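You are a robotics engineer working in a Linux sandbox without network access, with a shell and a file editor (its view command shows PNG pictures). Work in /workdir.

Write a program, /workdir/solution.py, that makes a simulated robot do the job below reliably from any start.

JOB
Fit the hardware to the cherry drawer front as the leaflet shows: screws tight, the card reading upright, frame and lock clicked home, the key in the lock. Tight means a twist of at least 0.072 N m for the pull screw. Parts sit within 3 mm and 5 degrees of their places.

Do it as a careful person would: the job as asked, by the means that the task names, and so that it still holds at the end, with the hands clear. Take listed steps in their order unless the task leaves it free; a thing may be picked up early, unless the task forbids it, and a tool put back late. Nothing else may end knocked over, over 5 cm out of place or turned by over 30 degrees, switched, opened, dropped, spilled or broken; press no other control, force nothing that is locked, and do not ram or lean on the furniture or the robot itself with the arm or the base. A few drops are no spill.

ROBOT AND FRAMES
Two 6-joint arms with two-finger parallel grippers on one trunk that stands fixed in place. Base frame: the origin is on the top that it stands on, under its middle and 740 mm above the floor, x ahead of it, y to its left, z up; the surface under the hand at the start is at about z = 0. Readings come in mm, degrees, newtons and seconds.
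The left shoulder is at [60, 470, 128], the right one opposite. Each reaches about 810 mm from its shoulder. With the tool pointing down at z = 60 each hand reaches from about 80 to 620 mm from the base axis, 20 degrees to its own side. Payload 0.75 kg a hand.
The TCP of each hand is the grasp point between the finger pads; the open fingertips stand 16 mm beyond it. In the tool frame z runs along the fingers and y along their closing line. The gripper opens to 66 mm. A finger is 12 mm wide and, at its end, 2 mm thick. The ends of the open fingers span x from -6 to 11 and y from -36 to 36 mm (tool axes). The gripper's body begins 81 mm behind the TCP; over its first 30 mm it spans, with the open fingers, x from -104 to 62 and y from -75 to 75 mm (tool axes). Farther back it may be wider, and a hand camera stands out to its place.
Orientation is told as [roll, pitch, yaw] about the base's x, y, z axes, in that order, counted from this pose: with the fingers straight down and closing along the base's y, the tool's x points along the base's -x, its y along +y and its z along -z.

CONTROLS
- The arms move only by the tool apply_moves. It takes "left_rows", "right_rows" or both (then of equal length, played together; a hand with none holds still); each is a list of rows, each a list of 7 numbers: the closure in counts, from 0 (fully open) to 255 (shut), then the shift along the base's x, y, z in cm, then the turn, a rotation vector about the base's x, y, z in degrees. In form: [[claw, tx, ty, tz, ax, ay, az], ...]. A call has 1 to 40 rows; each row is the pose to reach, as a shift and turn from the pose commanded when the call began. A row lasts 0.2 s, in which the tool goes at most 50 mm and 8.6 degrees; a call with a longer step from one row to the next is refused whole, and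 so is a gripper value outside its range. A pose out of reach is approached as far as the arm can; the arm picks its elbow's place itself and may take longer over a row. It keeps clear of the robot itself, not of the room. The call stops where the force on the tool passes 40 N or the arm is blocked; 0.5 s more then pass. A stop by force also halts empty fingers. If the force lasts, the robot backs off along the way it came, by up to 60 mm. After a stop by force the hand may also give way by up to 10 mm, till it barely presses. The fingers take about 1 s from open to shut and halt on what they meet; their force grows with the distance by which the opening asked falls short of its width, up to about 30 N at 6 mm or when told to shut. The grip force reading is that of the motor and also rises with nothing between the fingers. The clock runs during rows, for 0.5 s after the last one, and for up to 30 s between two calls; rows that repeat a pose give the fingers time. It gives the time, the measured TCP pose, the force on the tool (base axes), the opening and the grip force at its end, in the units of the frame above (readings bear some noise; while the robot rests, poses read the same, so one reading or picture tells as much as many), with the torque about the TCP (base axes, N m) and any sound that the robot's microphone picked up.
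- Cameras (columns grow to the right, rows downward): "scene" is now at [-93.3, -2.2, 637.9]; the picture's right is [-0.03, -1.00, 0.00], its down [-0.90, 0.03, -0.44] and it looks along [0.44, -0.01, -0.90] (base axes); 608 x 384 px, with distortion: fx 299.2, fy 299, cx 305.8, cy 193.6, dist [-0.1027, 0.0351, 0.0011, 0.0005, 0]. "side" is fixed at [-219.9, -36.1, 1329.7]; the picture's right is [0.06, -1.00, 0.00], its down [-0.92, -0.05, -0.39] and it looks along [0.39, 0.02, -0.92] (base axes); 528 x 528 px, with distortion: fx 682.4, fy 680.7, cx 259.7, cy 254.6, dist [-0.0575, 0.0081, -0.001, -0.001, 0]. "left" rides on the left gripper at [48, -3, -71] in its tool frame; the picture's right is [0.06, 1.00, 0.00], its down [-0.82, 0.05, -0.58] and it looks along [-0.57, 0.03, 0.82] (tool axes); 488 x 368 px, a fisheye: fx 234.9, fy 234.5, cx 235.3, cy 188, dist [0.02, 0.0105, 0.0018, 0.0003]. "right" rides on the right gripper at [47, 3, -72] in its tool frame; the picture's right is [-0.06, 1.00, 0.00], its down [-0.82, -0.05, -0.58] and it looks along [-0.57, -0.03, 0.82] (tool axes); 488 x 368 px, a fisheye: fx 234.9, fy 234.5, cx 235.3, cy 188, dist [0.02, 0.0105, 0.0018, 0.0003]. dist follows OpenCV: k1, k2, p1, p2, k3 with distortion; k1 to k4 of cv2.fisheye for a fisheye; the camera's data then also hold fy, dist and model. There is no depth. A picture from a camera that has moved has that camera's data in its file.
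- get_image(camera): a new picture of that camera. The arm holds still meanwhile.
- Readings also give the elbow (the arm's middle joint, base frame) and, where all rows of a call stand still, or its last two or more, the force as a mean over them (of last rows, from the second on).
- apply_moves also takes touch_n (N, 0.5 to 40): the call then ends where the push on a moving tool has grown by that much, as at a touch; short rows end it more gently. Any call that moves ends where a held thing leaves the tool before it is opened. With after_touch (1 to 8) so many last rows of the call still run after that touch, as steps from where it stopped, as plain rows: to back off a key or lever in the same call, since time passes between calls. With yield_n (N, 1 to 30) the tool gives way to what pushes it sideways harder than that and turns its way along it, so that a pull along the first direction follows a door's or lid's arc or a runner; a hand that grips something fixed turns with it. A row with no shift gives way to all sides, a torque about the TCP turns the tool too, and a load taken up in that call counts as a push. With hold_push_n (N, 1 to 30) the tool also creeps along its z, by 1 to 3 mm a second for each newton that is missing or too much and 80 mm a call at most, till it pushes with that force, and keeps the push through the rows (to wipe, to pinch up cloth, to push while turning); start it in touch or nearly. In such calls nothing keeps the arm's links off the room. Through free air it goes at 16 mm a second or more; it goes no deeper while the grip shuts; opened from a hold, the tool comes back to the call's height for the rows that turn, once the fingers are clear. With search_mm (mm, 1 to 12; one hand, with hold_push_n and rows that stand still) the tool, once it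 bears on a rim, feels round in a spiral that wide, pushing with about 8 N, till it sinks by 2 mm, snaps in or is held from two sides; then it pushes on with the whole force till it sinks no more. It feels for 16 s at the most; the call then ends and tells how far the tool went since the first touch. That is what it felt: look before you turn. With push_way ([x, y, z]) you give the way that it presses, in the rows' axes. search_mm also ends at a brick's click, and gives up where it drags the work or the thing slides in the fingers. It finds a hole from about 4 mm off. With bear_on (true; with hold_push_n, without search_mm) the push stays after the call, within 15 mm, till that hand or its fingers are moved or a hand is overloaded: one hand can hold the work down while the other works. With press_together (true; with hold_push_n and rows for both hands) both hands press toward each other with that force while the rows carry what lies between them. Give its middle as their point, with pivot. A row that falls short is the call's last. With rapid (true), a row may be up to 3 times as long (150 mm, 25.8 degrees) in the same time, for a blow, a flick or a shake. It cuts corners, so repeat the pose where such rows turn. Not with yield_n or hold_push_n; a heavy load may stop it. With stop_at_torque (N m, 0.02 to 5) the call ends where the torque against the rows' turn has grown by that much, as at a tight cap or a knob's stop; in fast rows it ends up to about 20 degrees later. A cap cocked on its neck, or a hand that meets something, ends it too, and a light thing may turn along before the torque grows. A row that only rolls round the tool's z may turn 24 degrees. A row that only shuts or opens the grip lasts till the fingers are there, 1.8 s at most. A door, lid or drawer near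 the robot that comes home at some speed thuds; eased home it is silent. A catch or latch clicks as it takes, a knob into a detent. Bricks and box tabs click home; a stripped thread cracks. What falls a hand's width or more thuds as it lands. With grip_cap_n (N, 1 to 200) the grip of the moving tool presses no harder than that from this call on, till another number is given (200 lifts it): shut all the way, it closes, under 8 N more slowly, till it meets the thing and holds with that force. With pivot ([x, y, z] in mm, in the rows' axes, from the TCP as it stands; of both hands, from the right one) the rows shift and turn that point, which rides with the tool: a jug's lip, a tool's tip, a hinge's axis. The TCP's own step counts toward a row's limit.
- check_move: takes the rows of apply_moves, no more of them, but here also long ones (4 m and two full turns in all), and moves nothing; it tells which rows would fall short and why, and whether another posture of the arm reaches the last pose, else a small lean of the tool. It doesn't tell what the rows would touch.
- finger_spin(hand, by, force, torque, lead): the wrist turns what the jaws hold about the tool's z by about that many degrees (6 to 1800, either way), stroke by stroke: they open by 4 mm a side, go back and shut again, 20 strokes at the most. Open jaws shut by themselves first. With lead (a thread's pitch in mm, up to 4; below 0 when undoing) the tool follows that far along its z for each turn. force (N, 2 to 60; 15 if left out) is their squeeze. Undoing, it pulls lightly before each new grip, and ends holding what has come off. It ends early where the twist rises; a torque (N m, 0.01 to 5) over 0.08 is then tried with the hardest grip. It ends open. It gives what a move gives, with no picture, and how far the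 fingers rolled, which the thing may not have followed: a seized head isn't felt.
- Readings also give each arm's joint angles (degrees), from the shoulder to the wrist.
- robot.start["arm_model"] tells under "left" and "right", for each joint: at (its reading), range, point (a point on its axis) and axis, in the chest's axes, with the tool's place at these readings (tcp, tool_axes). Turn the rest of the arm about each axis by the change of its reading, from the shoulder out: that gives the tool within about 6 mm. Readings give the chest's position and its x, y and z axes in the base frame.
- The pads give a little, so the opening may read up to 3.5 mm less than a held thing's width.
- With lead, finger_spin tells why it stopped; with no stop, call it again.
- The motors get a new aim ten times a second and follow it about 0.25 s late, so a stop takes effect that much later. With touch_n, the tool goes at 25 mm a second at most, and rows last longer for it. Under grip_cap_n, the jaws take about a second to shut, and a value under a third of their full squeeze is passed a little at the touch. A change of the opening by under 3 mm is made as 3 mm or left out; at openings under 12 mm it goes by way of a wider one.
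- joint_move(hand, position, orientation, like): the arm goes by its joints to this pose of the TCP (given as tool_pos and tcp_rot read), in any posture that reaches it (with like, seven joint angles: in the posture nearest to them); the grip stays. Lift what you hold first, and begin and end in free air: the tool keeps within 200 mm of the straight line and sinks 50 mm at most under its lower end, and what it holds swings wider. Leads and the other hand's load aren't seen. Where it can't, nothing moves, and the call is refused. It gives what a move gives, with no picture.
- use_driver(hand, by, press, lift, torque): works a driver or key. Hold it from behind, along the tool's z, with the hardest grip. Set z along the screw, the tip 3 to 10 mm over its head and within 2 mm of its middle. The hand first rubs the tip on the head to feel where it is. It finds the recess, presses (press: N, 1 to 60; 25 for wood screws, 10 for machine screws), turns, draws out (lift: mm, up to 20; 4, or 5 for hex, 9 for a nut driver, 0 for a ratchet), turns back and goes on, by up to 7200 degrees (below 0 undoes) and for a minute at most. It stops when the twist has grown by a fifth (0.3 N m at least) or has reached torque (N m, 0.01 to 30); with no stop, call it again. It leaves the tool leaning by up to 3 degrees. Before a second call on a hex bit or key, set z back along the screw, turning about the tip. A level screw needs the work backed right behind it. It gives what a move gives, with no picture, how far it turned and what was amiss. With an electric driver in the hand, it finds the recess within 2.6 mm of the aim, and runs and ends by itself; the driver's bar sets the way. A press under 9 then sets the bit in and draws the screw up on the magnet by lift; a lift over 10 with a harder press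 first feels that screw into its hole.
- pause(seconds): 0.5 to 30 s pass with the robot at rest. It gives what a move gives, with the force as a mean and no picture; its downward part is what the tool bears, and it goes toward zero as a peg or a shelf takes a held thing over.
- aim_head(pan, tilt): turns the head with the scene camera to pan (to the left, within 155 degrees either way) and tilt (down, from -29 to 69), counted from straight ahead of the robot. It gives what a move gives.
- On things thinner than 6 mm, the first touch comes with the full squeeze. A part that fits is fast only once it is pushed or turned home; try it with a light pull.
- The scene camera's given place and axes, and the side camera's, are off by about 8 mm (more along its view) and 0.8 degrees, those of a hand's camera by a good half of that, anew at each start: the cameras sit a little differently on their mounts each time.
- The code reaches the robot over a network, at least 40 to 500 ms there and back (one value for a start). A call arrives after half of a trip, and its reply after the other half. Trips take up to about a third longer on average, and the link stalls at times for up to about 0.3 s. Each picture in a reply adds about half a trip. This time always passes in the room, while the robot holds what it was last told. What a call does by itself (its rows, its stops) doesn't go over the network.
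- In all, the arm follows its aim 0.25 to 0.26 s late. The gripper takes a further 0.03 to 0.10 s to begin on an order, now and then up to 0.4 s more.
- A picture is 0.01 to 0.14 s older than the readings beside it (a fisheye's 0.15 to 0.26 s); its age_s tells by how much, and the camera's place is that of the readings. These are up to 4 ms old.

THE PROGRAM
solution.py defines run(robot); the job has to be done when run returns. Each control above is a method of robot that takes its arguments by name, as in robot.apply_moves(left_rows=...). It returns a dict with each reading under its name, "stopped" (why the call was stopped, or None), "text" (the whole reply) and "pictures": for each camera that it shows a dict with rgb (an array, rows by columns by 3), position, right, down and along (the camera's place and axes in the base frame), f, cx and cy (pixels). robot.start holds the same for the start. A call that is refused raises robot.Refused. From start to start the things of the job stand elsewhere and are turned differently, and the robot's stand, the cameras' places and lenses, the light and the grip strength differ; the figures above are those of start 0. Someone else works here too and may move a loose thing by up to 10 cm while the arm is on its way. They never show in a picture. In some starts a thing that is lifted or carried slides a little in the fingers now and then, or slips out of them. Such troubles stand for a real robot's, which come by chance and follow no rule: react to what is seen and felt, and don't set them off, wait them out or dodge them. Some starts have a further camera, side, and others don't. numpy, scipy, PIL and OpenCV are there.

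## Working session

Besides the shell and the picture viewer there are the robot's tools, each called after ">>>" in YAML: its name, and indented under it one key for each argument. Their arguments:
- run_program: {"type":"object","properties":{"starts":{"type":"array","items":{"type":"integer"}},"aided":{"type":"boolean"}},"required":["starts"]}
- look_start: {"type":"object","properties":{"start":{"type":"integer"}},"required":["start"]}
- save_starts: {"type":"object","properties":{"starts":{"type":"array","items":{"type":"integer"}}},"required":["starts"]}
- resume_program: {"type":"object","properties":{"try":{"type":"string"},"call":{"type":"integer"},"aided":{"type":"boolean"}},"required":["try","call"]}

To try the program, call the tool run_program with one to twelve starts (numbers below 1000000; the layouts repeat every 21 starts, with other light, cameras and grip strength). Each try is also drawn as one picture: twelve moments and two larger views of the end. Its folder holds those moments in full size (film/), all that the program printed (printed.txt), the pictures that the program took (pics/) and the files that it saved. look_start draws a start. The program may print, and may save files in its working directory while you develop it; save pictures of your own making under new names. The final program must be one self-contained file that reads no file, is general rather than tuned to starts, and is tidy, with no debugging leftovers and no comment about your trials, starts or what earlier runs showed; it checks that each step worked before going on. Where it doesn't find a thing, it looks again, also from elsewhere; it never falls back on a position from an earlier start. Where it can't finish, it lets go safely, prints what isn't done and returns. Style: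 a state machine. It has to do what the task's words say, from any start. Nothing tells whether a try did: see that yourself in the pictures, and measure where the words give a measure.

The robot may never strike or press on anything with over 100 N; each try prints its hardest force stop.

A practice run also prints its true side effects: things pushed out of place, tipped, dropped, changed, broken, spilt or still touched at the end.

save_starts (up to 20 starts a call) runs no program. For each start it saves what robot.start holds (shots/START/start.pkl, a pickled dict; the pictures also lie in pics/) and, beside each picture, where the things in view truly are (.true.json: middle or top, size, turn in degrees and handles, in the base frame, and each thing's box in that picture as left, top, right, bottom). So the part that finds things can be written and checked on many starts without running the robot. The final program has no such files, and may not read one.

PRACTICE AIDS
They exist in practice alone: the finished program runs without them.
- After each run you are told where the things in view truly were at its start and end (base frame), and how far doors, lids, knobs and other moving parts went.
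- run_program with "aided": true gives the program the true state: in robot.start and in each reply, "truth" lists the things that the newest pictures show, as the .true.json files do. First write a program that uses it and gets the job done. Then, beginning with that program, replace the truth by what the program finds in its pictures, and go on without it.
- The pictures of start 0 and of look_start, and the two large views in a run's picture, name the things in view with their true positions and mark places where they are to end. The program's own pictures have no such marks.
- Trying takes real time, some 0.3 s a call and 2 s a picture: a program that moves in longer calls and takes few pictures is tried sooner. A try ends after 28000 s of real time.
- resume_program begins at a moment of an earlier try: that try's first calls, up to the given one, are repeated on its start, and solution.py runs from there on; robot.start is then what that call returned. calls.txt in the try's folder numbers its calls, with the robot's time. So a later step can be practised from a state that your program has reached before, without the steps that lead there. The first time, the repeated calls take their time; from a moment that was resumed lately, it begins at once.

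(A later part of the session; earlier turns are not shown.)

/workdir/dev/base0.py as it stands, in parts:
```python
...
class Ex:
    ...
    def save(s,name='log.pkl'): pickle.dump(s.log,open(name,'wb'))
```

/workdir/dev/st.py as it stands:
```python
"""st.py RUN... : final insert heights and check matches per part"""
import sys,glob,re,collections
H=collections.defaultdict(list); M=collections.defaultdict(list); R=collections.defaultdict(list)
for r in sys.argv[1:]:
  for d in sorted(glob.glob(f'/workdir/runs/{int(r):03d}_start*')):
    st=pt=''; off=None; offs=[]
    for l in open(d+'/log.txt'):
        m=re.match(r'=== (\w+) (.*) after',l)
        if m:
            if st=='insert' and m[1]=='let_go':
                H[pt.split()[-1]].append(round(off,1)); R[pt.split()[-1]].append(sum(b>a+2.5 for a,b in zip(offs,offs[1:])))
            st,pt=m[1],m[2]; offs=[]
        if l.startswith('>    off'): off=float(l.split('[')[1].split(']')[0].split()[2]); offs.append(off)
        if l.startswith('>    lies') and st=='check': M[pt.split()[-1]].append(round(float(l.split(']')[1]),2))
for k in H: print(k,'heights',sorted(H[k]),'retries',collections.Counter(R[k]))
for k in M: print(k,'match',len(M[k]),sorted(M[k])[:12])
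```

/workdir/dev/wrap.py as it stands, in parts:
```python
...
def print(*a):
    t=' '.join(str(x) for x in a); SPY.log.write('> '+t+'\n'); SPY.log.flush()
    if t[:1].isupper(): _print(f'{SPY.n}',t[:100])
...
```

>>> run_program:
  starts: [61,62,63,64,65,66,67,68,69,70,71,72]
  aided: true

```text
start 61: the program ran to its end; ended at 265 s after 174 calls; force stops 0; side effects: none; picture: runs/071_start61/film.png
truly, at the start (base frame, mm): cherry drawer front middle [272.0, -46.0, 10.0], turned -90.0 degrees; pull backplate middle [272.0, 262.0, 26.0], turned -71.0 degrees; drawer pull middle [382.0, 300.0, 31.0], turned -71.0 degrees; label card middle [248.0, -431.0, 31.0], turned -87.0 degrees; lock ring middle [217.0, 243.0, 26.0], turned -71.0 degrees; drawer key middle [237.0, 187.0, 25.0], turned -71.0 degrees; pull screw middle [203.0, -311.0, 32.0], turned -93.0 degrees; pull screw middle [243.0, -314.0, 32.0], turned -93.0 degrees; card frame middle [330.0, 282.0, 16.0], turned -71.0 degrees; drawer lock middle [197.0, 300.0, 16.0], turned -71.0 degrees; hardware board middle [297.0, 271.0, 14.0], turned -71.0 degrees; electric cross screwdriver middle [485.0, -255.0, 159.0], turned -72.0 degrees; way bar (green end pushed in: it drives in; red: o middle [480.0, -256.0, 108.0], slid to 5.0 (shut -5.0, open 5.0); screw block middle [223.0, -312.0, 15.0], turned -93.0 degrees; tool block middle [499.0, -295.0, 35.0], turned -72.0 degrees; cross screwdriver middle [512.0, -334.0, 101.0], turned -72.0 degrees
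truly, at the end (base frame, mm): cherry drawer front middle [265.0, -13.0, 10.0], turned -4.0 degrees; pull backplate middle [262.0, -47.0, 21.0], turned -4.0 degrees; drawer pull middle [382.0, 300.0, 31.0], turned -71.0 degrees; label card middle [248.0, -431.0, 31.0], turned -87.0 degrees; lock ring middle [217.0, 243.0, 26.0], turned -71.0 degrees; drawer key middle [237.0, 187.0, 25.0], turned -71.0 degrees; pull screw middle [203.0, -311.0, 32.0], turned -93.0 degrees; pull screw middle [243.0, -314.0, 32.0], turned -93.0 degrees; card frame middle [330.0, 282.0, 16.0], turned -71.0 degrees; drawer lock middle [197.0, 300.0, 16.0], turned -71.0 degrees; card rest middle [248.0, -431.0, 15.0], turned -87.0 degrees; screw block middle [223.0, -312.0, 15.0], turned -93.0 degrees; cross screwdriver middle [512.0, -334.0, 101.0], turned -72.0 degrees; electric cross screwdriver middle [485.0, -255.0, 159.0], turned -72.0 degrees; hardware board middle [297.0, 271.0, 14.0], turned -71.0 degrees; way bar (green end pushed in: it drives in; red: o middle [480.0, -256.0, 108.0], slid to 5.0 (shut -5.0, open 5.0)
truly, parts that move: way bar (green end pushed in: it drives in; red: o slides from -5 (shut) to 5 (open) mm: 5 at the start, 5 to 5 on the way, 5 at the end; electric cross screwdriver shaft turns from 0 (shut) to 360 (open) degrees: -0 at the start, -0 to -0 on the way, -0 at the end
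70 Trouble in take: the fingers missed the pull
88 Trouble in take: the fingers missed the pull
104 Trouble in take: the fingers missed the pull
116 Trouble in take: the fingers missed the pull
129 Trouble in take: the fingers missed the pull
142 Trouble in take: the fingers missed the pull
155 Trouble in take: the fingers missed the pull
171 Trouble in take: the fingers missed the pull
174 Not done: pull, near screw, far screw, tightening, card, frame, ring, lock, key

start 62: the program ran to its end; ended at 843 s after 563 calls; force stops 0; side effects: none; picture: runs/071_start62/film.png
truly, at the start (base frame, mm): cherry drawer front middle [238.0, -51.0, 10.0], turned -81.0 degrees; pull backplate middle [313.0, 278.0, 26.0], turned -60.0 degrees; drawer pull middle [413.0, 337.0, 31.0], turned -60.0 degrees; label card middle [317.0, -328.0, 31.0], turned -105.0 degrees; lock ring middle [262.0, 249.0, 26.0], turned -60.0 degrees; drawer key middle [293.0, 197.0, 25.0], turned -60.0 degrees; pull screw middle [150.0, -275.0, 32.0], turned -94.0 degrees; pull screw middle [190.0, -278.0, 32.0], turned -94.0 degrees; card frame middle [366.0, 309.0, 16.0], turned -60.0 degrees; drawer lock middle [232.0, 300.0, 16.0], turned -60.0 degrees; hardware board middle [336.0, 292.0, 14.0], turned -60.0 degrees; electric cross screwdriver middle [447.0, -241.0, 159.0], turned -60.0 degrees; way bar (green end pushed in: it drives in; red: o middle [443.0, -244.0, 108.0], slid to 5.0 (shut -5.0, open 5.0); electric cross screwdriver shaft middle [448.0, -241.0, 55.0], turned to -0.0 degrees (shut 0.0, open 360.0); screw block middle [170.0, -276.0, 15.0], turned -94.0 degrees; tool block middle [469.0, -277.0, 35.0], turned -60.0 degrees
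truly, at the end (base frame, mm): cherry drawer front middle [260.0, -21.0, 10.0], turned 9.0 degrees; pull backplate middle [266.0, -55.0, 20.0], turned 9.0 degrees; drawer pull middle [266.0, -55.0, 36.0], turned 9.0 degrees; label card middle [256.0, 11.0, 18.0], turned 9.0 degrees; lock ring middle [369.0, 29.0, 20.0], turned -1.0 degrees; drawer key middle [369.0, 29.0, 31.0], turned 10.0 degrees; pull screw middle [206.0, -64.0, 19.0], turned -28.0 degrees; pull screw middle [325.0, -45.0, 19.0], turned 27.0 degrees; card frame middle [255.0, 11.0, 19.0], turned 9.0 degrees; drawer lock middle [369.0, 29.0, 16.0], turned 9.0 degrees; card rest middle [317.0, -328.0, 15.0], turned -105.0 degrees; electric cross screwdriver middle [446.0, -241.0, 159.0], turned -60.0 degrees; cross screwdriver middle [490.0, -313.0, 101.0], turned -60.0 degrees; screw block middle [169.0, -277.0, 15.0], turned -94.0 degrees; hardware board middle [335.0, 292.0, 14.0], turned -60.0 degrees; way bar (green end pushed in: it drives in; red: o middle [443.0, -243.0, 108.0], slid to 5.0 (shut -5.0, open 5.0)
truly, parts that move: way bar (green end pushed in: it drives in; red: o slides from -5 (shut) to 5 (open) mm: 5 at the start, 5 to 5 on the way, 5 at the end; electric cross screwdriver shaft turns from 0 (shut) to 360 (open) degrees: -0 at the start, -4940.2 to -0 on the way, -4940 at the end
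563 All the hardware is fitted.

start 63: the program ran to its end; ended at 838 s after 536 calls; force stops 0; side effects: none; picture: runs/071_start63/film.png
truly, at the start (base frame, mm): cherry drawer front middle [232.0, -15.0, 10.0], turned -83.0 degrees; pull backplate middle [387.0, 289.0, 26.0], turned -88.0 degrees; drawer pull middle [503.0, 293.0, 31.0], turned -88.0 degrees; label card middle [183.0, -358.0, 31.0], turned -52.0 degrees; lock ring middle [328.0, 288.0, 26.0], turned -88.0 degrees; drawer key middle [331.0, 228.0, 25.0], turned -88.0 degrees; pull screw middle [234.0, -257.0, 32.0], turned -78.0 degrees; pull screw middle [273.0, -249.0, 32.0], turned -78.0 degrees; card frame middle [448.0, 291.0, 16.0], turned -88.0 degrees; drawer lock middle [326.0, 348.0, 16.0], turned -88.0 degrees; electric cross screwdriver middle [382.0, -285.0, 159.0], turned -99.0 degrees; way bar (green end pushed in: it drives in; red: o middle [377.0, -284.0, 108.0], slid to 5.0 (shut -5.0, open 5.0); electric cross screwdriver shaft middle [383.0, -285.0, 55.0], turned to -0.0 degrees (shut 0.0, open 360.0); screw block middle [253.0, -253.0, 15.0], turned -78.0 degrees; hardware board middle [413.0, 290.0, 14.0], turned -88.0 degrees; tool block middle [376.0, -327.0, 35.0], turned -99.0 degrees
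truly, at the end (base frame, mm): cherry drawer front middle [253.0, -1.0, 10.0], turned -5.0 degrees; pull backplate middle [250.0, -34.0, 20.0], turned -5.0 degrees; drawer pull middle [250.0, -35.0, 36.0], turned -5.0 degrees; label card middle [256.0, 31.0, 18.0], turned -5.0 degrees; lock ring middle [370.0, 21.0, 20.0], turned -5.0 degrees; drawer key middle [371.0, 21.0, 31.0], turned -5.0 degrees; pull screw middle [190.0, -29.0, 19.0], turned -68.0 degrees; pull screw middle [310.0, -40.0, 19.0], turned 174.0 degrees; card frame middle [256.0, 31.0, 19.0], turned -5.0 degrees; drawer lock middle [370.0, 21.0, 16.0], turned -6.0 degrees; cross screwdriver middle [370.0, -367.0, 101.0], turned -99.0 degrees; electric cross screwdriver middle [381.0, -284.0, 159.0], turned -97.0 degrees; way bar (green end pushed in: it drives in; red: o middle [377.0, -284.0, 108.0], slid to 5.0 (shut -5.0, open 5.0); card rest middle [183.0, -358.0, 15.0], turned -52.0 degrees; tool block middle [376.0, -327.0, 35.0], turned -99.0 degrees; screw block middle [251.0, -256.0, 15.0], turned -79.0 degrees
truly, parts that move: way bar (green end pushed in: it drives in; red: o slides from -5 (shut) to 5 (open) mm: 5 at the start, 5 to 5 on the way, 5 at the end; electric cross screwdriver shaft turns from 0 (shut) to 360 (open) degrees: -0 at the start, -4869.7 to 0.5 on the way, -4869.7 at the end
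79 Trouble in take: the fingers missed the pull
536 All the hardware is fitted.

start 64: the program ran to its end; ended at 304 s after 175 calls; force stops 0; side effects: none; picture: runs/071_start64/film.png
truly, at the start (base frame, mm): cherry drawer front middle [230.0, -6.0, 10.0], turned -100.0 degrees; pull backplate middle [402.0, 297.0, 26.0], turned -87.0 degrees; drawer pull middle [518.0, 303.0, 31.0], turned -87.0 degrees; label card middle [285.0, -395.0, 31.0], turned -99.0 degrees; lock ring middle [343.0, 295.0, 26.0], turned -87.0 degrees; drawer key middle [347.0, 235.0, 25.0], turned -87.0 degrees; pull screw middle [193.0, -251.0, 32.0], turned -101.0 degrees; pull screw middle [232.0, -259.0, 32.0], turned -101.0 degrees; card frame middle [463.0, 300.0, 16.0], turned -87.0 degrees; drawer lock middle [341.0, 355.0, 16.0], turned -87.0 degrees; electric cross screwdriver middle [377.0, -309.0, 159.0], turned -89.0 degrees; way bar (green end pushed in: it drives in; red: o middle [372.0, -309.0, 108.0], slid to 5.0 (shut -5.0, open 5.0); electric cross screwdriver shaft middle [378.0, -309.0, 55.0], turned to -0.0 degrees (shut 0.0, open 360.0); screw block middle [213.0, -255.0, 15.0], turned -101.0 degrees; hardware board middle [428.0, 298.0, 14.0], turned -87.0 degrees; drawer front leaflet middle [681.0, 56.0, 133.0], turned -88.0 degrees
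truly, at the end (base frame, mm): cherry drawer front middle [257.0, 1.0, 10.0], turned -5.0 degrees; pull backplate middle [254.0, -33.0, 21.0], turned -5.0 degrees; drawer pull middle [518.0, 303.0, 31.0], turned -87.0 degrees; label card middle [285.0, -395.0, 31.0], turned -99.0 degrees; lock ring middle [343.0, 295.0, 26.0], turned -87.0 degrees; drawer key middle [347.0, 235.0, 25.0], turned -87.0 degrees; pull screw middle [193.0, -251.0, 32.0], turned -101.0 degrees; pull screw middle [232.0, -259.0, 32.0], turned -101.0 degrees; card frame middle [463.0, 300.0, 16.0], turned -87.0 degrees; drawer lock middle [341.0, 355.0, 16.0], turned -87.0 degrees; cross screwdriver middle [380.0, -392.0, 101.0], turned -89.0 degrees; electric cross screwdriver middle [377.0, -309.0, 159.0], turned -89.0 degrees; way bar (green end pushed in: it drives in; red: o middle [372.0, -309.0, 108.0], slid to 5.0 (shut -5.0, open 5.0); card rest middle [285.0, -395.0, 15.0], turned -99.0 degrees; tool block middle [379.0, -351.0, 35.0], turned -89.0 degrees; electric cross screwdriver shaft middle [378.0, -309.0, 55.0], turned to -0.0 degrees (shut 0.0, open 360.0)
truly, parts that move: way bar (green end pushed in: it drives in; red: o slides from -5 (shut) to 5 (open) mm: 5 at the start, 5 to 5 on the way, 5 at the end; electric cross screwdriver shaft turns from 0 (shut) to 360 (open) degrees: -0 at the start, -0 to -0 on the way, -0 at the end
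67 Trouble in take: the fingers missed the pull
81 Trouble in take: the fingers missed the pull
97 Trouble in take: the fingers missed the pull
112 Trouble in take: the fingers missed the pull
129 Trouble in take: the fingers missed the pull
141 Trouble in take: the fingers missed the pull
155 Trouble in take: the fingers missed the pull
172 Trouble in take: the fingers missed the pull
175 Not done: pull, near screw, far screw, tightening, card, frame, ring, lock, key

start 65: the program ran to its end; ended at 509 s after 170 calls; force stops 0; side effects: none; picture: runs/071_start65/film.png
truly, at the start (base frame, mm): cherry drawer front middle [312.0, -54.0, 10.0], turned -99.0 degrees; pull backplate middle [349.0, 267.0, 26.0], turned -97.0 degrees; drawer pull middle [464.0, 254.0, 31.0], turned -97.0 degrees; label card middle [138.0, -329.0, 31.0], turned -53.0 degrees; lock ring middle [290.0, 273.0, 26.0], turned -97.0 degrees; drawer key middle [284.0, 214.0, 25.0], turned -97.0 degrees; pull screw middle [331.0, -298.0, 32.0], turned -106.0 degrees; pull screw middle [370.0, -310.0, 32.0], turned -106.0 degrees; card frame middle [409.0, 260.0, 16.0], turned -97.0 degrees; drawer lock middle [297.0, 333.0, 16.0], turned -97.0 degrees; electric cross screwdriver middle [520.0, -276.0, 159.0], turned -116.0 degrees; way bar (green end pushed in: it drives in; red: o middle [516.0, -274.0, 108.0], slid to 5.0 (shut -5.0, open 5.0); screw block middle [350.0, -304.0, 15.0], turned -106.0 degrees; hardware board middle [374.0, 264.0, 14.0], turned -97.0 degrees; electric cross screwdriver shaft middle [521.0, -276.0, 55.0], turned to -0.0 degrees (shut 0.0, open 360.0); cross screwdriver middle [485.0, -351.0, 101.0], turned -116.0 degrees
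truly, at the end (base frame, mm): cherry drawer front middle [284.0, -15.0, 10.0], turned 3.0 degrees; pull backplate middle [285.0, -49.0, 21.0], turned 3.0 degrees; drawer pull middle [444.0, 261.0, 27.0], turned -102.0 degrees; label card middle [138.0, -329.0, 31.0], turned -53.0 degrees; lock ring middle [290.0, 273.0, 26.0], turned -97.0 degrees; drawer key middle [284.0, 214.0, 25.0], turned -97.0 degrees; pull screw middle [331.0, -298.0, 32.0], turned -106.0 degrees; pull screw middle [370.0, -310.0, 32.0], turned -106.0 degrees; card frame middle [409.0, 260.0, 16.0], turned -96.0 degrees; drawer lock middle [297.0, 333.0, 16.0], turned -97.0 degrees; cross screwdriver middle [485.0, -351.0, 101.0], turned -116.0 degrees; card rest middle [138.0, -329.0, 15.0], turned -53.0 degrees; screw block middle [350.0, -304.0, 15.0], turned -106.0 degrees; electric cross screwdriver middle [520.0, -276.0, 159.0], turned -116.0 degrees; hardware board middle [374.0, 264.0, 14.0], turned -97.0 degrees; way bar (green end pushed in: it drives in; red: o middle [516.0, -274.0, 108.0], slid to 5.0 (shut -5.0, open 5.0)
truly, parts that move: way bar (green end pushed in: it drives in; red: o slides from -5 (shut) to 5 (open) mm: 5 at the start, 5 to 5 on the way, 5 at the end; electric cross screwdriver shaft turns from 0 (shut) to 360 (open) degrees: -0 at the start, -0 to -0 on the way, -0 at the end
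76 Trouble in take: the fingers missed the pull
91 Trouble in take: the fingers missed the pull
104 Trouble in take: the board is not where it was
123 Trouble in take: the board is not where it was
134 Trouble in take: the board is not where it was
145 Trouble in take: the board is not where it was
156 Trouble in take: the board is not where it was
167 Trouble in take: the board is not where it was
170 Not done: pull, near screw, far screw, tightening, card, frame, ring, lock, key

start 66: the program ran to its end; ended at 624 s after 489 calls; force stops 0; side effects: none; picture: runs/071_start66/film.png
truly, at the start (base frame, mm): cherry drawer front middle [288.0, -52.0, 10.0], turned -87.0 degrees; pull backplate middle [198.0, 244.0, 26.0], turned -82.0 degrees; drawer pull middle [313.0, 261.0, 31.0], turned -82.0 degrees; label card middle [312.0, -425.0, 31.0], turned -101.0 degrees; lock ring middle [140.0, 235.0, 26.0], turned -82.0 degrees; drawer key middle [150.0, 176.0, 25.0], turned -82.0 degrees; pull screw middle [343.0, -302.0, 32.0], turned -79.0 degrees; pull screw middle [382.0, -295.0, 32.0], turned -79.0 degrees; card frame middle [259.0, 253.0, 16.0], turned -82.0 degrees; drawer lock middle [131.0, 295.0, 16.0], turned -82.0 degrees; electric cross screwdriver middle [467.0, -298.0, 159.0], turned -80.0 degrees; way bar (green end pushed in: it drives in; red: o middle [463.0, -299.0, 108.0], slid to 5.0 (shut -5.0, open 5.0); hardware board middle [224.0, 248.0, 14.0], turned -82.0 degrees; screw block middle [363.0, -298.0, 15.0], turned -79.0 degrees; electric cross screwdriver shaft middle [468.0, -298.0, 55.0], turned to -0.0 degrees (shut 0.0, open 360.0); tool block middle [476.0, -340.0, 35.0], turned -80.0 degrees
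truly, at the end (base frame, mm): cherry drawer front middle [272.0, -17.0, 10.0], turned 6.0 degrees; pull backplate middle [281.0, -51.0, 21.0], turned 5.0 degrees; drawer pull middle [281.0, -52.0, 40.0], turned 5.0 degrees; label card middle [312.0, -425.0, 31.0], turned -101.0 degrees; lock ring middle [140.0, 235.0, 26.0], turned -82.0 degrees; drawer key middle [150.0, 176.0, 25.0], turned -82.0 degrees; pull screw middle [343.0, -302.0, 32.0], turned -79.0 degrees; pull screw middle [382.0, -295.0, 32.0], turned -79.0 degrees; card frame middle [259.0, 253.0, 16.0], turned -82.0 degrees; drawer lock middle [131.0, 295.0, 16.0], turned -82.0 degrees; card rest middle [312.0, -425.0, 15.0], turned -101.0 degrees; cross screwdriver middle [483.0, -380.0, 101.0], turned -80.0 degrees; electric cross screwdriver middle [467.0, -298.0, 159.0], turned -80.0 degrees; way bar (green end pushed in: it drives in; red: o middle [463.0, -299.0, 108.0], slid to 5.0 (shut -5.0, open 5.0); screw block middle [363.0, -298.0, 15.0], turned -79.0 degrees; hardware board middle [224.0, 248.0, 14.0], turned -82.0 degrees
truly, parts that move: way bar (green end pushed in: it drives in; red: o slides from -5 (shut) to 5 (open) mm: 5 at the start, 5 to 5 on the way, 5 at the end; electric cross screwdriver shaft turns from 0 (shut) to 360 (open) degrees: -0 at the start, -0 to -0 on the way, -0 at the end
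74 Trouble in take: the fingers missed the pull
90 Trouble in take: the fingers missed the pull
104 Trouble in take: the fingers missed the pull
120 Trouble in take: the fingers missed the pull
136 Trouble in lift: the pull has slipped out of the fingers
298 Trouble in insert: the pull does not go into its hole
423 Trouble in insert: the pull does not go into its hole
486 Trouble in check: the pull lies beside its place
489 Not done: pull, near screw, far screw, tightening, card, frame, ring, lock, key

start 67: the program ran to its end; ended at 1016 s after 601 calls; force stops 0; side effects: none; picture: runs/071_start67/film.png
truly, at the start (base frame, mm): cherry drawer front middle [262.0, -42.0, 10.0], turned -92.0 degrees; pull backplate middle [297.0, 278.0, 26.0], turned -58.0 degrees; drawer pull middle [396.0, 339.0, 31.0], turned -58.0 degrees; label card middle [188.0, -380.0, 31.0], turned -74.0 degrees; lock ring middle [247.0, 247.0, 26.0], turned -58.0 degrees; drawer key middle [279.0, 197.0, 25.0], turned -58.0 degrees; pull screw middle [245.0, -263.0, 32.0], turned -99.0 degrees; pull screw middle [284.0, -270.0, 32.0], turned -99.0 degrees; card frame middle [349.0, 310.0, 16.0], turned -58.0 degrees; drawer lock middle [215.0, 298.0, 16.0], turned -58.0 degrees; electric cross screwdriver middle [497.0, -235.0, 159.0], turned -123.0 degrees; way bar (green end pushed in: it drives in; red: o middle [493.0, -233.0, 108.0], slid to 5.0 (shut -5.0, open 5.0); cross screwdriver middle [452.0, -305.0, 101.0], turned -123.0 degrees; screw block middle [264.0, -266.0, 15.0], turned -99.0 degrees; tool block middle [475.0, -271.0, 35.0], turned -123.0 degrees; hardware board middle [319.0, 292.0, 14.0], turned -58.0 degrees
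truly, at the end (base frame, mm): cherry drawer front middle [274.0, -10.0, 10.0], turned -1.0 degrees; pull backplate middle [273.0, -45.0, 20.0], turned -1.0 degrees; drawer pull middle [273.0, -45.0, 36.0], turned -2.0 degrees; label card middle [274.0, 22.0, 18.0], turned -1.0 degrees; lock ring middle [389.0, 19.0, 20.0], turned -2.0 degrees; drawer key middle [389.0, 20.0, 31.0], turned -1.0 degrees; pull screw middle [333.0, -46.0, 19.0], turned 160.0 degrees; card frame middle [274.0, 22.0, 19.0], turned -1.0 degrees; drawer lock middle [389.0, 19.0, 16.0], turned -1.0 degrees; card rest middle [188.0, -380.0, 15.0], turned -74.0 degrees; cross screwdriver middle [452.0, -305.0, 101.0], turned -123.0 degrees; hardware board middle [319.0, 292.0, 14.0], turned -58.0 degrees; screw block middle [263.0, -268.0, 15.0], turned -99.0 degrees; electric cross screwdriver middle [497.0, -236.0, 159.0], turned -121.0 degrees; way bar (green end pushed in: it drives in; red: o middle [493.0, -233.0, 109.0], slid to 5.0 (shut -5.0, open 5.0); tool block middle [474.0, -271.0, 35.0], turned -123.0 degrees
truly, parts that move: way bar (green end pushed in: it drives in; red: o slides from -5 (shut) to 5 (open) mm: 5 at the start, 5 to 5 on the way, 5 at the end; electric cross screwdriver shaft turns from 0 (shut) to 360 (open) degrees: -0 at the start, -4890 to 0.2 on the way, -4890 at the end
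601 All the hardware is fitted.

start 68: the program ran to its end; ended at 312 s after 202 calls; force stops 0; side effects: none; picture: runs/071_start68/film.png
truly, at the start (base frame, mm): cherry drawer front middle [316.0, -47.0, 10.0], turned -112.0 degrees; pull backplate middle [312.0, 271.0, 26.0], turned -92.0 degrees; drawer pull middle [428.0, 266.0, 31.0], turned -92.0 degrees; label card middle [176.0, -336.0, 31.0], turned -55.0 degrees; lock ring middle [253.0, 273.0, 26.0], turned -92.0 degrees; drawer key middle [252.0, 213.0, 25.0], turned -92.0 degrees; pull screw middle [263.0, -298.0, 32.0], turned -96.0 degrees; pull screw middle [303.0, -302.0, 32.0], turned -96.0 degrees; card frame middle [373.0, 268.0, 16.0], turned -92.0 degrees; drawer lock middle [256.0, 333.0, 16.0], turned -92.0 degrees; hardware board middle [338.0, 270.0, 14.0], turned -92.0 degrees; electric cross screwdriver middle [444.0, -309.0, 159.0], turned -94.0 degrees; way bar (green end pushed in: it drives in; red: o middle [440.0, -308.0, 108.0], slid to 5.0 (shut -5.0, open 5.0); screw block middle [283.0, -300.0, 15.0], turned -96.0 degrees; electric cross screwdriver shaft middle [445.0, -309.0, 55.0], turned to -0.0 degrees (shut 0.0, open 360.0); card rest middle [176.0, -336.0, 15.0], turned -55.0 degrees
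truly, at the end (base frame, mm): cherry drawer front middle [260.0, -26.0, 10.0], turned 17.0 degrees; pull backplate middle [270.0, -59.0, 21.0], turned 17.0 degrees; drawer pull middle [428.0, 266.0, 31.0], turned -92.0 degrees; label card middle [176.0, -336.0, 31.0], turned -55.0 degrees; lock ring middle [253.0, 273.0, 26.0], turned -92.0 degrees; drawer key middle [252.0, 213.0, 25.0], turned -92.0 degrees; pull screw middle [263.0, -298.0, 32.0], turned -96.0 degrees; pull screw middle [303.0, -302.0, 32.0], turned -96.0 degrees; card frame middle [373.0, 268.0, 16.0], turned -92.0 degrees; drawer lock middle [256.0, 333.0, 16.0], turned -92.0 degrees; cross screwdriver middle [439.0, -392.0, 101.0], turned -94.0 degrees; electric cross screwdriver middle [444.0, -309.0, 159.0], turned -94.0 degrees; card rest middle [176.0, -336.0, 15.0], turned -55.0 degrees; way bar (green end pushed in: it drives in; red: o middle [440.0, -308.0, 108.0], slid to 5.0 (shut -5.0, open 5.0); screw block middle [283.0, -300.0, 15.0], turned -96.0 degrees; tool block middle [442.0, -351.0, 35.0], turned -94.0 degrees
truly, parts that move: way bar (green end pushed in: it drives in; red: o slides from -5 (shut) to 5 (open) mm: 5 at the start, 5 to 5 on the way, 5 at the end; electric cross screwdriver shaft turns from 0 (shut) to 360 (open) degrees: -0 at the start, -0 to -0 on the way, -0 at the end
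96 Trouble in take: the fingers missed the pull
112 Trouble in take: the fingers missed the pull
127 Trouble in take: the fingers missed the pull
140 Trouble in take: the fingers missed the pull
155 Trouble in take: the fingers missed the pull
169 Trouble in take: the fingers missed the pull
184 Trouble in take: the fingers missed the pull
199 Trouble in take: the fingers missed the pull
202 Not done: pull, near screw, far screw, tightening, card, frame, ring, lock, key

start 69: the program ran to its end; ended at 991 s after 521 calls; force stops 0; side effects: none; picture: runs/071_start69/film.png
truly, at the start (base frame, mm): cherry drawer front middle [234.0, -79.0, 10.0], turned -91.0 degrees; pull backplate middle [330.0, 260.0, 26.0], turned -79.0 degrees; drawer pull middle [444.0, 282.0, 31.0], turned -79.0 degrees; label card middle [273.0, -427.0, 31.0], turned -120.0 degrees; lock ring middle [272.0, 250.0, 26.0], turned -79.0 degrees; drawer key middle [284.0, 191.0, 25.0], turned -79.0 degrees; pull screw middle [209.0, -302.0, 32.0], turned -92.0 degrees; pull screw middle [249.0, -304.0, 32.0], turned -92.0 degrees; card frame middle [390.0, 272.0, 16.0], turned -79.0 degrees; drawer lock middle [261.0, 309.0, 16.0], turned -79.0 degrees; electric cross screwdriver middle [415.0, -219.0, 159.0], turned -61.0 degrees; hardware board middle [355.0, 265.0, 14.0], turned -79.0 degrees; way bar (green end pushed in: it drives in; red: o middle [411.0, -222.0, 108.0], slid to 5.0 (shut -5.0, open 5.0); cross screwdriver middle [456.0, -291.0, 101.0], turned -61.0 degrees; tool block middle [436.0, -255.0, 35.0], turned -61.0 degrees; screw block middle [229.0, -303.0, 15.0], turned -92.0 degrees
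truly, at the end (base frame, mm): cherry drawer front middle [250.0, -22.0, 10.0], turned 5.0 degrees; pull backplate middle [253.0, -56.0, 20.0], turned 5.0 degrees; drawer pull middle [253.0, -56.0, 36.0], turned 4.0 degrees; label card middle [248.0, 11.0, 18.0], turned 5.0 degrees; lock ring middle [362.0, 20.0, 20.0], turned 4.0 degrees; drawer key middle [363.0, 19.0, 31.0], turned 4.0 degrees; pull screw middle [193.0, -60.0, 19.0], turned -23.0 degrees; pull screw middle [313.0, -51.0, 19.0], turned -150.0 degrees; card frame middle [248.0, 10.0, 19.0], turned 5.0 degrees; drawer lock middle [362.0, 20.0, 16.0], turned 5.0 degrees; card rest middle [273.0, -427.0, 15.0], turned -120.0 degrees; screw block middle [227.0, -305.0, 15.0], turned -91.0 degrees; cross screwdriver middle [461.0, -292.0, 101.0], turned -63.0 degrees; electric cross screwdriver middle [424.0, -217.0, 159.0], turned -63.0 degrees; way bar (green end pushed in: it drives in; red: o middle [419.0, -219.0, 109.0], slid to 5.0 (shut -5.0, open 5.0); hardware board middle [354.0, 268.0, 14.0], turned -80.0 degrees
truly, parts that move: way bar (green end pushed in: it drives in; red: o slides from -5 (shut) to 5 (open) mm: 5 at the start, 5 to 5 on the way, 5 at the end; electric cross screwdriver shaft turns from 0 (shut) to 360 (open) degrees: -0 at the start, -4932.3 to -0 on the way, -4932.2 at the end
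77 Trouble in take: the fingers missed the pull
521 All the hardware is fitted.

start 70: the program ran to its end; ended at 394 s after 237 calls; force stops 0; side effects: none; picture: runs/071_start70/film.png
truly, at the start (base frame, mm): cherry drawer front middle [266.0, -68.0, 10.0], turned -78.0 degrees; pull backplate middle [361.0, 287.0, 26.0], turned -116.0 degrees; drawer pull middle [465.0, 236.0, 31.0], turned -116.0 degrees; label card middle [212.0, -414.0, 31.0], turned -97.0 degrees; lock ring middle [308.0, 314.0, 26.0], turned -116.0 degrees; drawer key middle [282.0, 259.0, 25.0], turned -116.0 degrees; pull screw middle [199.0, -301.0, 32.0], turned -102.0 degrees; pull screw middle [239.0, -309.0, 32.0], turned -102.0 degrees; card frame middle [416.0, 260.0, 16.0], turned -116.0 degrees; drawer lock middle [335.0, 367.0, 16.0], turned -116.0 degrees; hardware board middle [384.0, 276.0, 14.0], turned -116.0 degrees; electric cross screwdriver middle [401.0, -335.0, 159.0], turned -84.0 degrees; way bar (green end pushed in: it drives in; red: o middle [396.0, -336.0, 108.0], slid to 5.0 (shut -5.0, open 5.0); electric cross screwdriver shaft middle [401.0, -335.0, 55.0], turned to -0.0 degrees (shut 0.0, open 360.0); screw block middle [219.0, -305.0, 15.0], turned -102.0 degrees; tool block middle [406.0, -377.0, 35.0], turned -84.0 degrees
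truly, at the end (base frame, mm): cherry drawer front middle [263.0, -17.0, 10.0], turned 15.0 degrees; pull backplate middle [272.0, -50.0, 21.0], turned 15.0 degrees; drawer pull middle [465.0, 236.0, 31.0], turned -116.0 degrees; label card middle [212.0, -414.0, 31.0], turned -97.0 degrees; lock ring middle [308.0, 314.0, 26.0], turned -116.0 degrees; drawer key middle [282.0, 259.0, 25.0], turned -116.0 degrees; pull screw middle [199.0, -301.0, 32.0], turned -102.0 degrees; pull screw middle [239.0, -309.0, 32.0], turned -102.0 degrees; card frame middle [416.0, 260.0, 16.0], turned -116.0 degrees; drawer lock middle [335.0, 367.0, 16.0], turned -116.0 degrees; cross screwdriver middle [410.0, -418.0, 101.0], turned -84.0 degrees; electric cross screwdriver middle [401.0, -335.0, 159.0], turned -84.0 degrees; way bar (green end pushed in: it drives in; red: o middle [396.0, -336.0, 108.0], slid to 5.0 (shut -5.0, open 5.0); card rest middle [212.0, -414.0, 15.0], turned -97.0 degrees; tool block middle [406.0, -377.0, 35.0], turned -84.0 degrees; screw block middle [219.0, -305.0, 15.0], turned -102.0 degrees
truly, parts that move: way bar (green end pushed in: it drives in; red: o slides from -5 (shut) to 5 (open) mm: 5 at the start, 5 to 5 on the way, 5 at the end; electric cross screwdriver shaft turns from 0 (shut) to 360 (open) degrees: -0 at the start, -0 to -0 on the way, -0 at the end
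44 Trouble in lift: the left arm was stopped: stopped in row 5 (left hand): the held thing left the too
120 Trouble in take: the fingers missed the pull
133 Trouble in take: the fingers missed the pull
152 Trouble in take: the fingers missed the pull
165 Trouble in take: the fingers missed the pull
187 Trouble in take: the fingers missed the pull
203 Trouble in take: the fingers missed the pull
219 Trouble in take: the fingers missed the pull
234 Trouble in take: the fingers missed the pull
237 Not done: pull, near screw, far screw, tightening, card, frame, ring, lock, key

start 71: the program ran to its end; ended at 233 s after 81 calls; force stops 0; side effects: none; picture: runs/071_start71/film.png
truly, at the start (base frame, mm): cherry drawer front middle [236.0, -57.0, 10.0], turned -114.0 degrees; pull backplate middle [249.0, 285.0, 26.0], turned -62.0 degrees; drawer pull middle [351.0, 339.0, 31.0], turned -62.0 degrees; label card middle [263.0, -351.0, 31.0], turned -91.0 degrees; lock ring middle [197.0, 257.0, 26.0], turned -62.0 degrees; drawer key middle [226.0, 204.0, 25.0], turned -62.0 degrees; pull screw middle [141.0, -298.0, 32.0], turned -93.0 degrees; pull screw middle [181.0, -300.0, 32.0], turned -93.0 degrees; card frame middle [303.0, 313.0, 16.0], turned -62.0 degrees; drawer lock middle [169.0, 310.0, 16.0], turned -62.0 degrees; electric cross screwdriver middle [447.0, -277.0, 159.0], turned -84.0 degrees; hardware board middle [272.0, 297.0, 14.0], turned -62.0 degrees; way bar (green end pushed in: it drives in; red: o middle [442.0, -277.0, 108.0], slid to 5.0 (shut -5.0, open 5.0); electric cross screwdriver shaft middle [448.0, -277.0, 55.0], turned to -0.0 degrees (shut 0.0, open 360.0); screw block middle [161.0, -299.0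, 15.0], turned -93.0 degrees; tool block middle [453.0, -319.0, 35.0], turned -84.0 degrees
truly, at the end (base frame, mm): cherry drawer front middle [275.0, -16.0, 10.0], turned 5.0 degrees; pull backplate middle [249.0, 285.0, 26.0], turned -62.0 degrees; drawer pull middle [351.0, 339.0, 31.0], turned -62.0 degrees; label card middle [263.0, -351.0, 31.0], turned -91.0 degrees; lock ring middle [197.0, 257.0, 26.0], turned -62.0 degrees; drawer key middle [226.0, 204.0, 25.0], turned -62.0 degrees; pull screw middle [141.0, -298.0, 32.0], turned -93.0 degrees; pull screw middle [181.0, -300.0, 32.0], turned -93.0 degrees; card frame middle [303.0, 313.0, 16.0], turned -62.0 degrees; drawer lock middle [169.0, 310.0, 16.0], turned -62.0 degrees; cross screwdriver middle [457.0, -360.0, 101.0], turned -84.0 degrees; card rest middle [263.0, -351.0, 15.0], turned -91.0 degrees; electric cross screwdriver middle [447.0, -277.0, 159.0], turned -84.0 degrees; hardware board middle [272.0, 297.0, 14.0], turned -62.0 degrees; screw block middle [161.0, -299.0, 15.0], turned -93.0 degrees; way bar (green end pushed in: it drives in; red: o middle [442.0, -277.0, 108.0], slid to 5.0 (shut -5.0, open 5.0)
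truly, parts that move: way bar (green end pushed in: it drives in; red: o slides from -5 (shut) to 5 (open) mm: 5 at the start, 5 to 5 on the way, 5 at the end; electric cross screwdriver shaft turns from 0 (shut) to 360 (open) degrees: -0 at the start, -0 to -0 on the way, -0 at the end
29 Trouble in take: the board is not where it was
36 Trouble in take: the board is not where it was
43 Trouble in take: the board is not where it was
50 Trouble in take: the board is not where it was
57 Trouble in take: the board is not where it was
64 Trouble in take: the board is not where it was
71 Trouble in take: the board is not where it was
78 Trouble in take: the board is not where it was
81 Not done: plate, pull, near screw, far screw, tightening, card, frame, ring, lock, key

start 72: the program ran to its end; ended at 941 s after 575 calls; force stops 0; side effects: none; picture: runs/071_start72/film.png
truly, at the start (base frame, mm): cherry drawer front middle [319.0, 46.0, 10.0], turned -87.0 degrees; pull backplate middle [402.0, 339.0, 26.0], turned -87.0 degrees; drawer pull middle [517.0, 346.0, 31.0], turned -87.0 degrees; label card middle [283.0, -262.0, 31.0], turned -115.0 degrees; lock ring middle [343.0, 335.0, 26.0], turned -87.0 degrees; drawer key middle [347.0, 276.0, 25.0], turned -87.0 degrees; pull screw middle [125.0, -170.0, 32.0], turned -113.0 degrees; pull screw middle [161.0, -186.0, 32.0], turned -113.0 degrees; card frame middle [463.0, 342.0, 16.0], turned -87.0 degrees; drawer lock middle [339.0, 395.0, 16.0], turned -87.0 degrees; electric cross screwdriver middle [395.0, -218.0, 159.0], turned -80.0 degrees; way bar (green end pushed in: it drives in; red: o middle [391.0, -219.0, 108.0], slid to 5.0 (shut -5.0, open 5.0); hardware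 board middle [428.0, 340.0, 14.0], turned -87.0 degrees; screw block middle [143.0, -178.0, 15.0], turned -113.0 degrees; card rest middle [283.0, -262.0, 15.0], turned -115.0 degrees; cross screwdriver middle [411.0, -300.0, 101.0], turned -80.0 degrees
truly, at the end (base frame, mm): cherry drawer front middle [257.0, 1.0, 10.0], turned -3.0 degrees; pull backplate middle [255.0, -33.0, 20.0], turned -3.0 degrees; drawer pull middle [255.0, -33.0, 36.0], turned -3.0 degrees; label card middle [259.0, 33.0, 18.0], turned -3.0 degrees; lock ring middle [373.0, 27.0, 20.0], turned -3.0 degrees; drawer key middle [374.0, 27.0, 31.0], turned -3.0 degrees; pull screw middle [196.0, -30.0, 19.0], turned -57.0 degrees; pull screw middle [315.0, -36.0, 19.0], turned 146.0 degrees; card frame middle [259.0, 33.0, 19.0], turned -3.0 degrees; drawer lock middle [374.0, 27.0, 16.0], turned -3.0 degrees; cross screwdriver middle [411.0, -300.0, 101.0], turned -80.0 degrees; electric cross screwdriver middle [394.0, -218.0, 159.0], turned -80.0 degrees; way bar (green end pushed in: it drives in; red: o middle [390.0, -219.0, 108.0], slid to 5.0 (shut -5.0, open 5.0); card rest middle [283.0, -262.0, 15.0], turned -115.0 degrees; hardware board middle [427.0, 341.0, 14.0], turned -87.0 degrees; tool block middle [403.0, -259.0, 35.0], turned -80.0 degrees
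truly, parts that move: way bar (green end pushed in: it drives in; red: o slides from -5 (shut) to 5 (open) mm: 5 at the start, 5 to 5 on the way, 5 at the end; electric cross screwdriver shaft turns from 0 (shut) to 360 (open) degrees: -0 at the start, -4980.3 to -0 on the way, -4980.2 at the end
76 Trouble in take: the fingers missed the pull
93 Trouble in take: the fingers missed the pull
575 All the hardware is fitted.
```

```bash
cd /workdir; for s in 61 62 63 64 65 66 67 68 69 70 72; do echo -n "$s: "; python3 dev/lg.py 071 start=$s part="take pull" | grep -E "^> width" | tr '\n' ' ' | sed 's/> width//g'; echo; done; echo old; for s in 51 52 53 54 55 56; do python3 dev/lg.py 067 start=$s part="take pull" | grep -E "^> width" | tr '\n' ' '; done; echo; python3 dev/lg.py 071 start=71 to=40 all=1 | cut -c1-190 | tail -32
```

```text
61:  7.1  7.1  7.3  7.3  7.1  7.3  7.3  7.3 
62:  7.5 
63:  7.2  7.6 
64:  7.2  7.2  7.2  7.2  7.2  7.2  7.2  7.2 
65:  7.2  7.2 
66:  7.3  7.3  7.3  7.3  7.6  10.6 
67:  7.4 
68:  7.2  7.3  7.2  7.2  7.3  7.3  7.3  7.3 
69:  7.2  7.4 
70:  7.3  7.3  7.3  7.3  7.3  7.3  7.3  7.3 
72:  7.3  7.3  7.4 
old
> width 10.4 > width 10.5 > width 10.3 > width 10.4 > width 10.2 > width 10.2 
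 3:.9016 25.5 mv [] l [369.0 0.1 68.7] [-0.8 -2.3 0.1] F[-2.8 3.6 -1.2] w0.0 g23.5
17 27.3 mv [] l [368.0 0.6 64.0] [-0.6 -2.2 0.0] F[-3.5 7.6 -1.7] w0.0 g23.9
18 29.3 mv [] l [367.4 0.9 21.6] [-0.5 -1.9 0.2] F[-4.7 7.9 -1.1] w0.0 g23.4
19 38.0 mv [] r [232.5 -198.3 219.6] [-0.3 -0.3 -179.9] F[-3.3 -7.6 -2.5] w66.0 g0.0
20 39.8 mv [] r [207.9 -106.1 161.4] [-0.2 0.0 180.0] F[-3.4 -7.8 -3.6] w66.0 g0.1
 4:.9722 42.6 mv [] r [103.8 -100.7 69.0] [-1.7 -0.7 179.7] F[0.1 -2.7 0.4] w0.0 g25.2
23 44.6 mv [] r [104.1 -102.7 24.1] [-1.3 -0.7 -180.0] F[-2.1 -5.8 -0.9] w0.0 g25.1
24 53.5 mv [] l [168.1 59.7 17.9] [0.1 -1.7 0.4] F[-2.1 -1.0 -2.8] w0.0 g23.3 r [365.1 -82.4 28.3] [-1.0 -0.4 -179.5] F[-4.3 -9.5 7.2] w0.0 g24.3
25 55.7 mv [] l [166.0 71.1 99.1] [0.4 -1.6 -0.1] F[-0.9 6.0 -5.9] w0.0 g23.7 r [369.5 -91.5 118.8] [-2.1 0.0 179.9] F[0.0 -0.3 -3.6] w0.0 g24.6
26 64.4 mv [] r [239.5 -435.4 281.1] [1.1 0.1 17.4] F[9.2 3.4 5.8] w0.0 g24.7
27 66.8 mv [] r [238.3 -467.9 282.6] [1.1 0.6 0.4] F[4.2 -0.7 4.2] w0.0 g24.4
=== choose None @27 t=66.8
=== take plate @27 t=66.8
> grasp gap 444.0 spin 77.9 [-16. 0. 11.] [0. 0. 0.]
28 69.4 mv [] l [241.2 251.9 111.9] [-0.9 -1.5 27.1] F[5.2 -7.9 1.3] w46.6 g0.0
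 5:.12 6:.12 7:.14 8:.12 9:.14 10:.14 11:.23 12:.11 13:.12 14:.23 15:.23 16:.14 17:.13 18:.19 19:.12 20:.16 21:.11 22:.14 23:.10 24:.16 25:.12 26:.14 27:.11 28:.14 29:.13> truth [241. 252. 1
> Trouble in take: the board is not where it was
=== recover plate @29 t=69.4
30 79.1 mv [('grip_cap_n' 200)] l [241.2 252.6 112.0] [-0.9 -1.6 27.1] F[5.7 -8.3 1.7] w56.6 g0.1
31 80.9 mv [] l [240.3 253.8 126.9] [-0.3 -1.3 27.1] F[-3.4 2.8 -8.0] w56.6 g0.0
32 85.0 mv [] l [240.5 469.2 282.7] [-0.4 -1.6 -0.1] F[0.8 0.0 -1.8] w56.6 g0.1
33 86.0 aim_head [('pan' 0) ('tilt' 60)]
=== take plate @34 t=86.0
> grasp gap 447.5 spin 75.0 [-16. 0. 11.] [0. 0. 0.]
35 89.4 mv [] l [253.2 269.0 115.9] [-0.9 -1.8 27.7] F[-3.8 5.7 -2.0] w46.6 g0.1
 30:.11 31:.12 32:.11 33:.13 34:.13 35:.12 36:.13 37:.16 38:.13 39:.13 40:.17 41:.12 42:.12 43:.14 44:.15 45:.10 46:.13 47:.16 48:.13 49:.13 50:.12 51:.16 52:.12 53:.12 54:.12> truth [253. 2
> Trouble in take: the board is not where it was
=== recover plate @36 t=89.4
37 99.2 mv [('grip_cap_n' 200)] l [254.3 267.8 116.8] [-1.1 -1.8 28.0] F[-3.2 4.5 -3.4] w56.6 g0.1
38 100.8 mv [] l [254.5 267.5 128.2] [-1.0 -1.6 27.8] F[1.4 -0.7 -3.5] w56.6 g0.2
39 104.8 mv [] l [242.3 469.6 284.4] [-0.3 -1.8 0.3] F[6.9 -0.7 8.7] w56.6 g0.1
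40 105.9 aim_head [('pan' 0) ('tilt' 60)]
```

```bash
cd /workdir; cat src/30_survey.py; ls runs/071_start71/pics | head; python3 dev/st.py 071 | cut -c1-220
```

```text
# ---------------------------------------------------------------- finding things by colour

# Colours as log(R/B), log(R/G) and log brightness, each less that of the mat.
COLOURS = {'mat': (0, 0, 0), 'cherry': (1.11, .61, .1), 'walnut': (.73, .36, -.23), 'white': (.5, .25, .8),
           'tan': (1.07, .44, .2), 'brass': (1.6, .45, .3), 'red': (1.65, 1.2, 0), 'black': (.47, .24, -1.1)}


def frame_of(colour, z, w, h, band, x=0):
    """Four patches that surround a w by h rectangle."""
    return [(colour, .25, z, x, s * (h + band) / 2, w, band) for s in (-1, 1)] + \
           [(colour, .25, z, x + s * (w + band) / 2, 0, band, h) for s in (-1, 1)]


# How each thing looks from above: patches of (colour, weight, height, x, y, width, depth).
LOOKS = {
    'front': [('cherry', 1, 19, 0, 0, 340, 144), ('cherry', -.08, 19, 115, 32, 18, 18)]
    + [(c, -w, *r) for c, w, *r in frame_of('cherry', 19, 340, 144, 12)],
    'board': [('walnut', 1, 16, 0, 0, 190, 240), ('white', .15, 27, 0, -26, 150, 28)]
    + [(c, -w, *r) for c, w, *r in frame_of('walnut', 16, 190, 240, 12)],
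    'screws': [('tan', 1, 30, 0, 0, 50, 80), ('white', -1, 30, 0, 0, 50, 80)]
    + [(c, -w, *r) for c, w, *r in frame_of('tan', 30, 62, 92, 12)],
    'card': [('white', .6, 32, 0, -5, 76, 28), ('red', .6, 32, 0, 14, 76, 10)]
    + [(c, -w, *r) for c, w, *r in frame_of('white', 32, 80, 42, 12)],
    'driver': [('red', .3, 220, 0, 0, 36, 36), ('red', .3, 110, 0, 0, 30, 30), ('brass', .2, 180, 84, 0, 20, 20),
               ('brass', .2, 120, 84, 0, 16, 16), ('tan', .5, 70, 42, 0, 190, 70)]
    + [(c, -w / 2, *r) for c, w, *r in frame_of('red', 226, 46, 46, 12) + frame_of('tan', 70, 190, 70, 12, 42)],
}


def tint(rgb):
    logs = np.log(np.maximum(rgb, 0) + 8)
    return np.stack([logs[..., 0] - logs[..., 2], logs[..., 0] - logs[..., 1], logs.mean(-1)], -1)


def mat_tint(view):
    """The colour of the mat in this picture: the bluest part of the working area."""
    rgb, seen = view.top_view(np.eye(4), np.arange(80, 480, 4.), np.arange(-560, 560, 4.), 0)
    tints = tint(rgb)[seen]
    return np.median(tints[tints[:, 0] < np.percentile(tints[:, 0], 35)], 0)


def colour_maps(view, mat):
    """For each known colour, how surely each pixel has it."""
    metric = np.array([[1 / .2, -.5 / .05, 0], [0, 1 / .05, 0], [0, 0, 1 / .35]])
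    tints = (tint(view.image) - mat) @ metric
    far = np.stack([((tints - np.array(c) @ metric) ** 2).sum(-1) for c in COLOURS.values()])
    near = np.exp(-.5 * (far - far.min(0))).astype(np.float32)
    return dict(zip(COLOURS, near / near.sum(0)))


def spot(view, maps, patches, area=(70, 580, -520, 520), cell=4., yaws=range(-180, 180, 5)):
    """The place and turn at which these patches best match the picture, and how well."""
    xs, ys = np.arange(area[0], area[1], cell), np.arange(area[2], area[3], cell)
    X, Y = np.meshgrid(xs, ys, indexing='ij')
    layers = {}
    for colour, _, z, *_ in patches:
        uv = view.pixels(np.eye(4), np.stack([X, Y, np.full(X.shape, float(z))], -1))
        layers[colour, z] = view.sample(uv, maps[colour], cv2.INTER_LINEAR) * view.sees(uv)
    half = int(max(math.hypot(abs(x) + w / 2, abs(y) + h / 2) for *_, x, y, w, h in patches) / cell) + 1
    grid = np.stack(np.meshgrid(*[np.arange(-half, half + 1) * cell] * 2, indexing='ij'), -1)
    found = []
    for yaw in yaws:
        local = grid @ rotation((0, 0, yaw))[:2, :2]
        kernels = dict.fromkeys(layers, 0)
        for colour, weight, z, x, y, w, h in patches:
            inside = np.clip((np.array([w, h]) / 2 - abs(local - (x, y))) / cell + .5, 0, 1).prod(-1)
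            kernels[colour, z] = kernels[colour, z] + weight * inside / inside.sum()
        score = sum(cv2.filter2D(layers[k], -1, kernels[k], borderType=cv2.BORDER_CONSTANT) for k in layers)
        i, j = np.unravel_index(score.argmax(), score.shape)
        found.append((planar(xs[i], ys[j], yaw), score[i, j]))
    return best(found)
000_left.json
000_left.png
000_right.json
000_right.png
000_scene.json
000_scene.png
000_side.json
000_side.png
005_right.json
005_right.png
pull heights [-0.4, 0.0, -0.0, 0.1, 0.5, 2.1] retries Counter({0: 3, 1: 2, 2: 1})
screw heights [2.4, 2.6, 3.3, 3.4, 3.6, 3.6, 4.3, 4.9, 5.5, 6.0] retries Counter({0: 6, 1: 4})
frame heights [0.3, 0.3, 0.6, 1.0, 1.2] retries Counter({0: 5})
lock heights [4.1, 5.0, 5.3, 5.7, 6.2] retries Counter({0: 5})
key heights [-0.8, -0.7, -0.6, 0.1, 0.5] retries Counter({0: 5})
plate match 17 [0.95, 0.96, 0.96, 0.98, 0.99, 0.99, 1.0, 1.0, 1.0, 1.0, 1.0, 1.0]
pull match 6 [0.91, 0.93, 0.93, 0.94, 0.99, 0.99]
screw match 10 [0.71, 0.74, 0.74, 0.76, 0.79, 0.79, 0.85, 0.85, 0.94, 0.97]
card match 10 [1.0, 1.0, 1.0, 1.0, 1.0, 1.0, 1.0, 1.0, 1.0, 1.0]
ring match 6 [0.59, 0.63, 0.67, 0.78, 0.81, 0.89]
lock match 5 [0.74, 0.76, 0.78, 0.78, 0.85]
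key match 5 [1.0, 1.0, 1.0, 1.0, 1.0]
frame match 2 [0.96, 1.0]
```

```bash
cd /workdir; python3 - <<'E'
from PIL import Image
import glob
f=sorted(glob.glob('runs/071_start71/pics/*scene.png'))
print(f[:4])
a=Image.open(f[1]).resize((1216,768),Image.LANCZOS); a.save('/tmp/m.png')
E
```

```text
['runs/071_start71/pics/000_scene.png', 'runs/071_start71/pics/015_scene.png', 'runs/071_start71/pics/045_scene.png', 'runs/071_start71/pics/054_scene.png']
```

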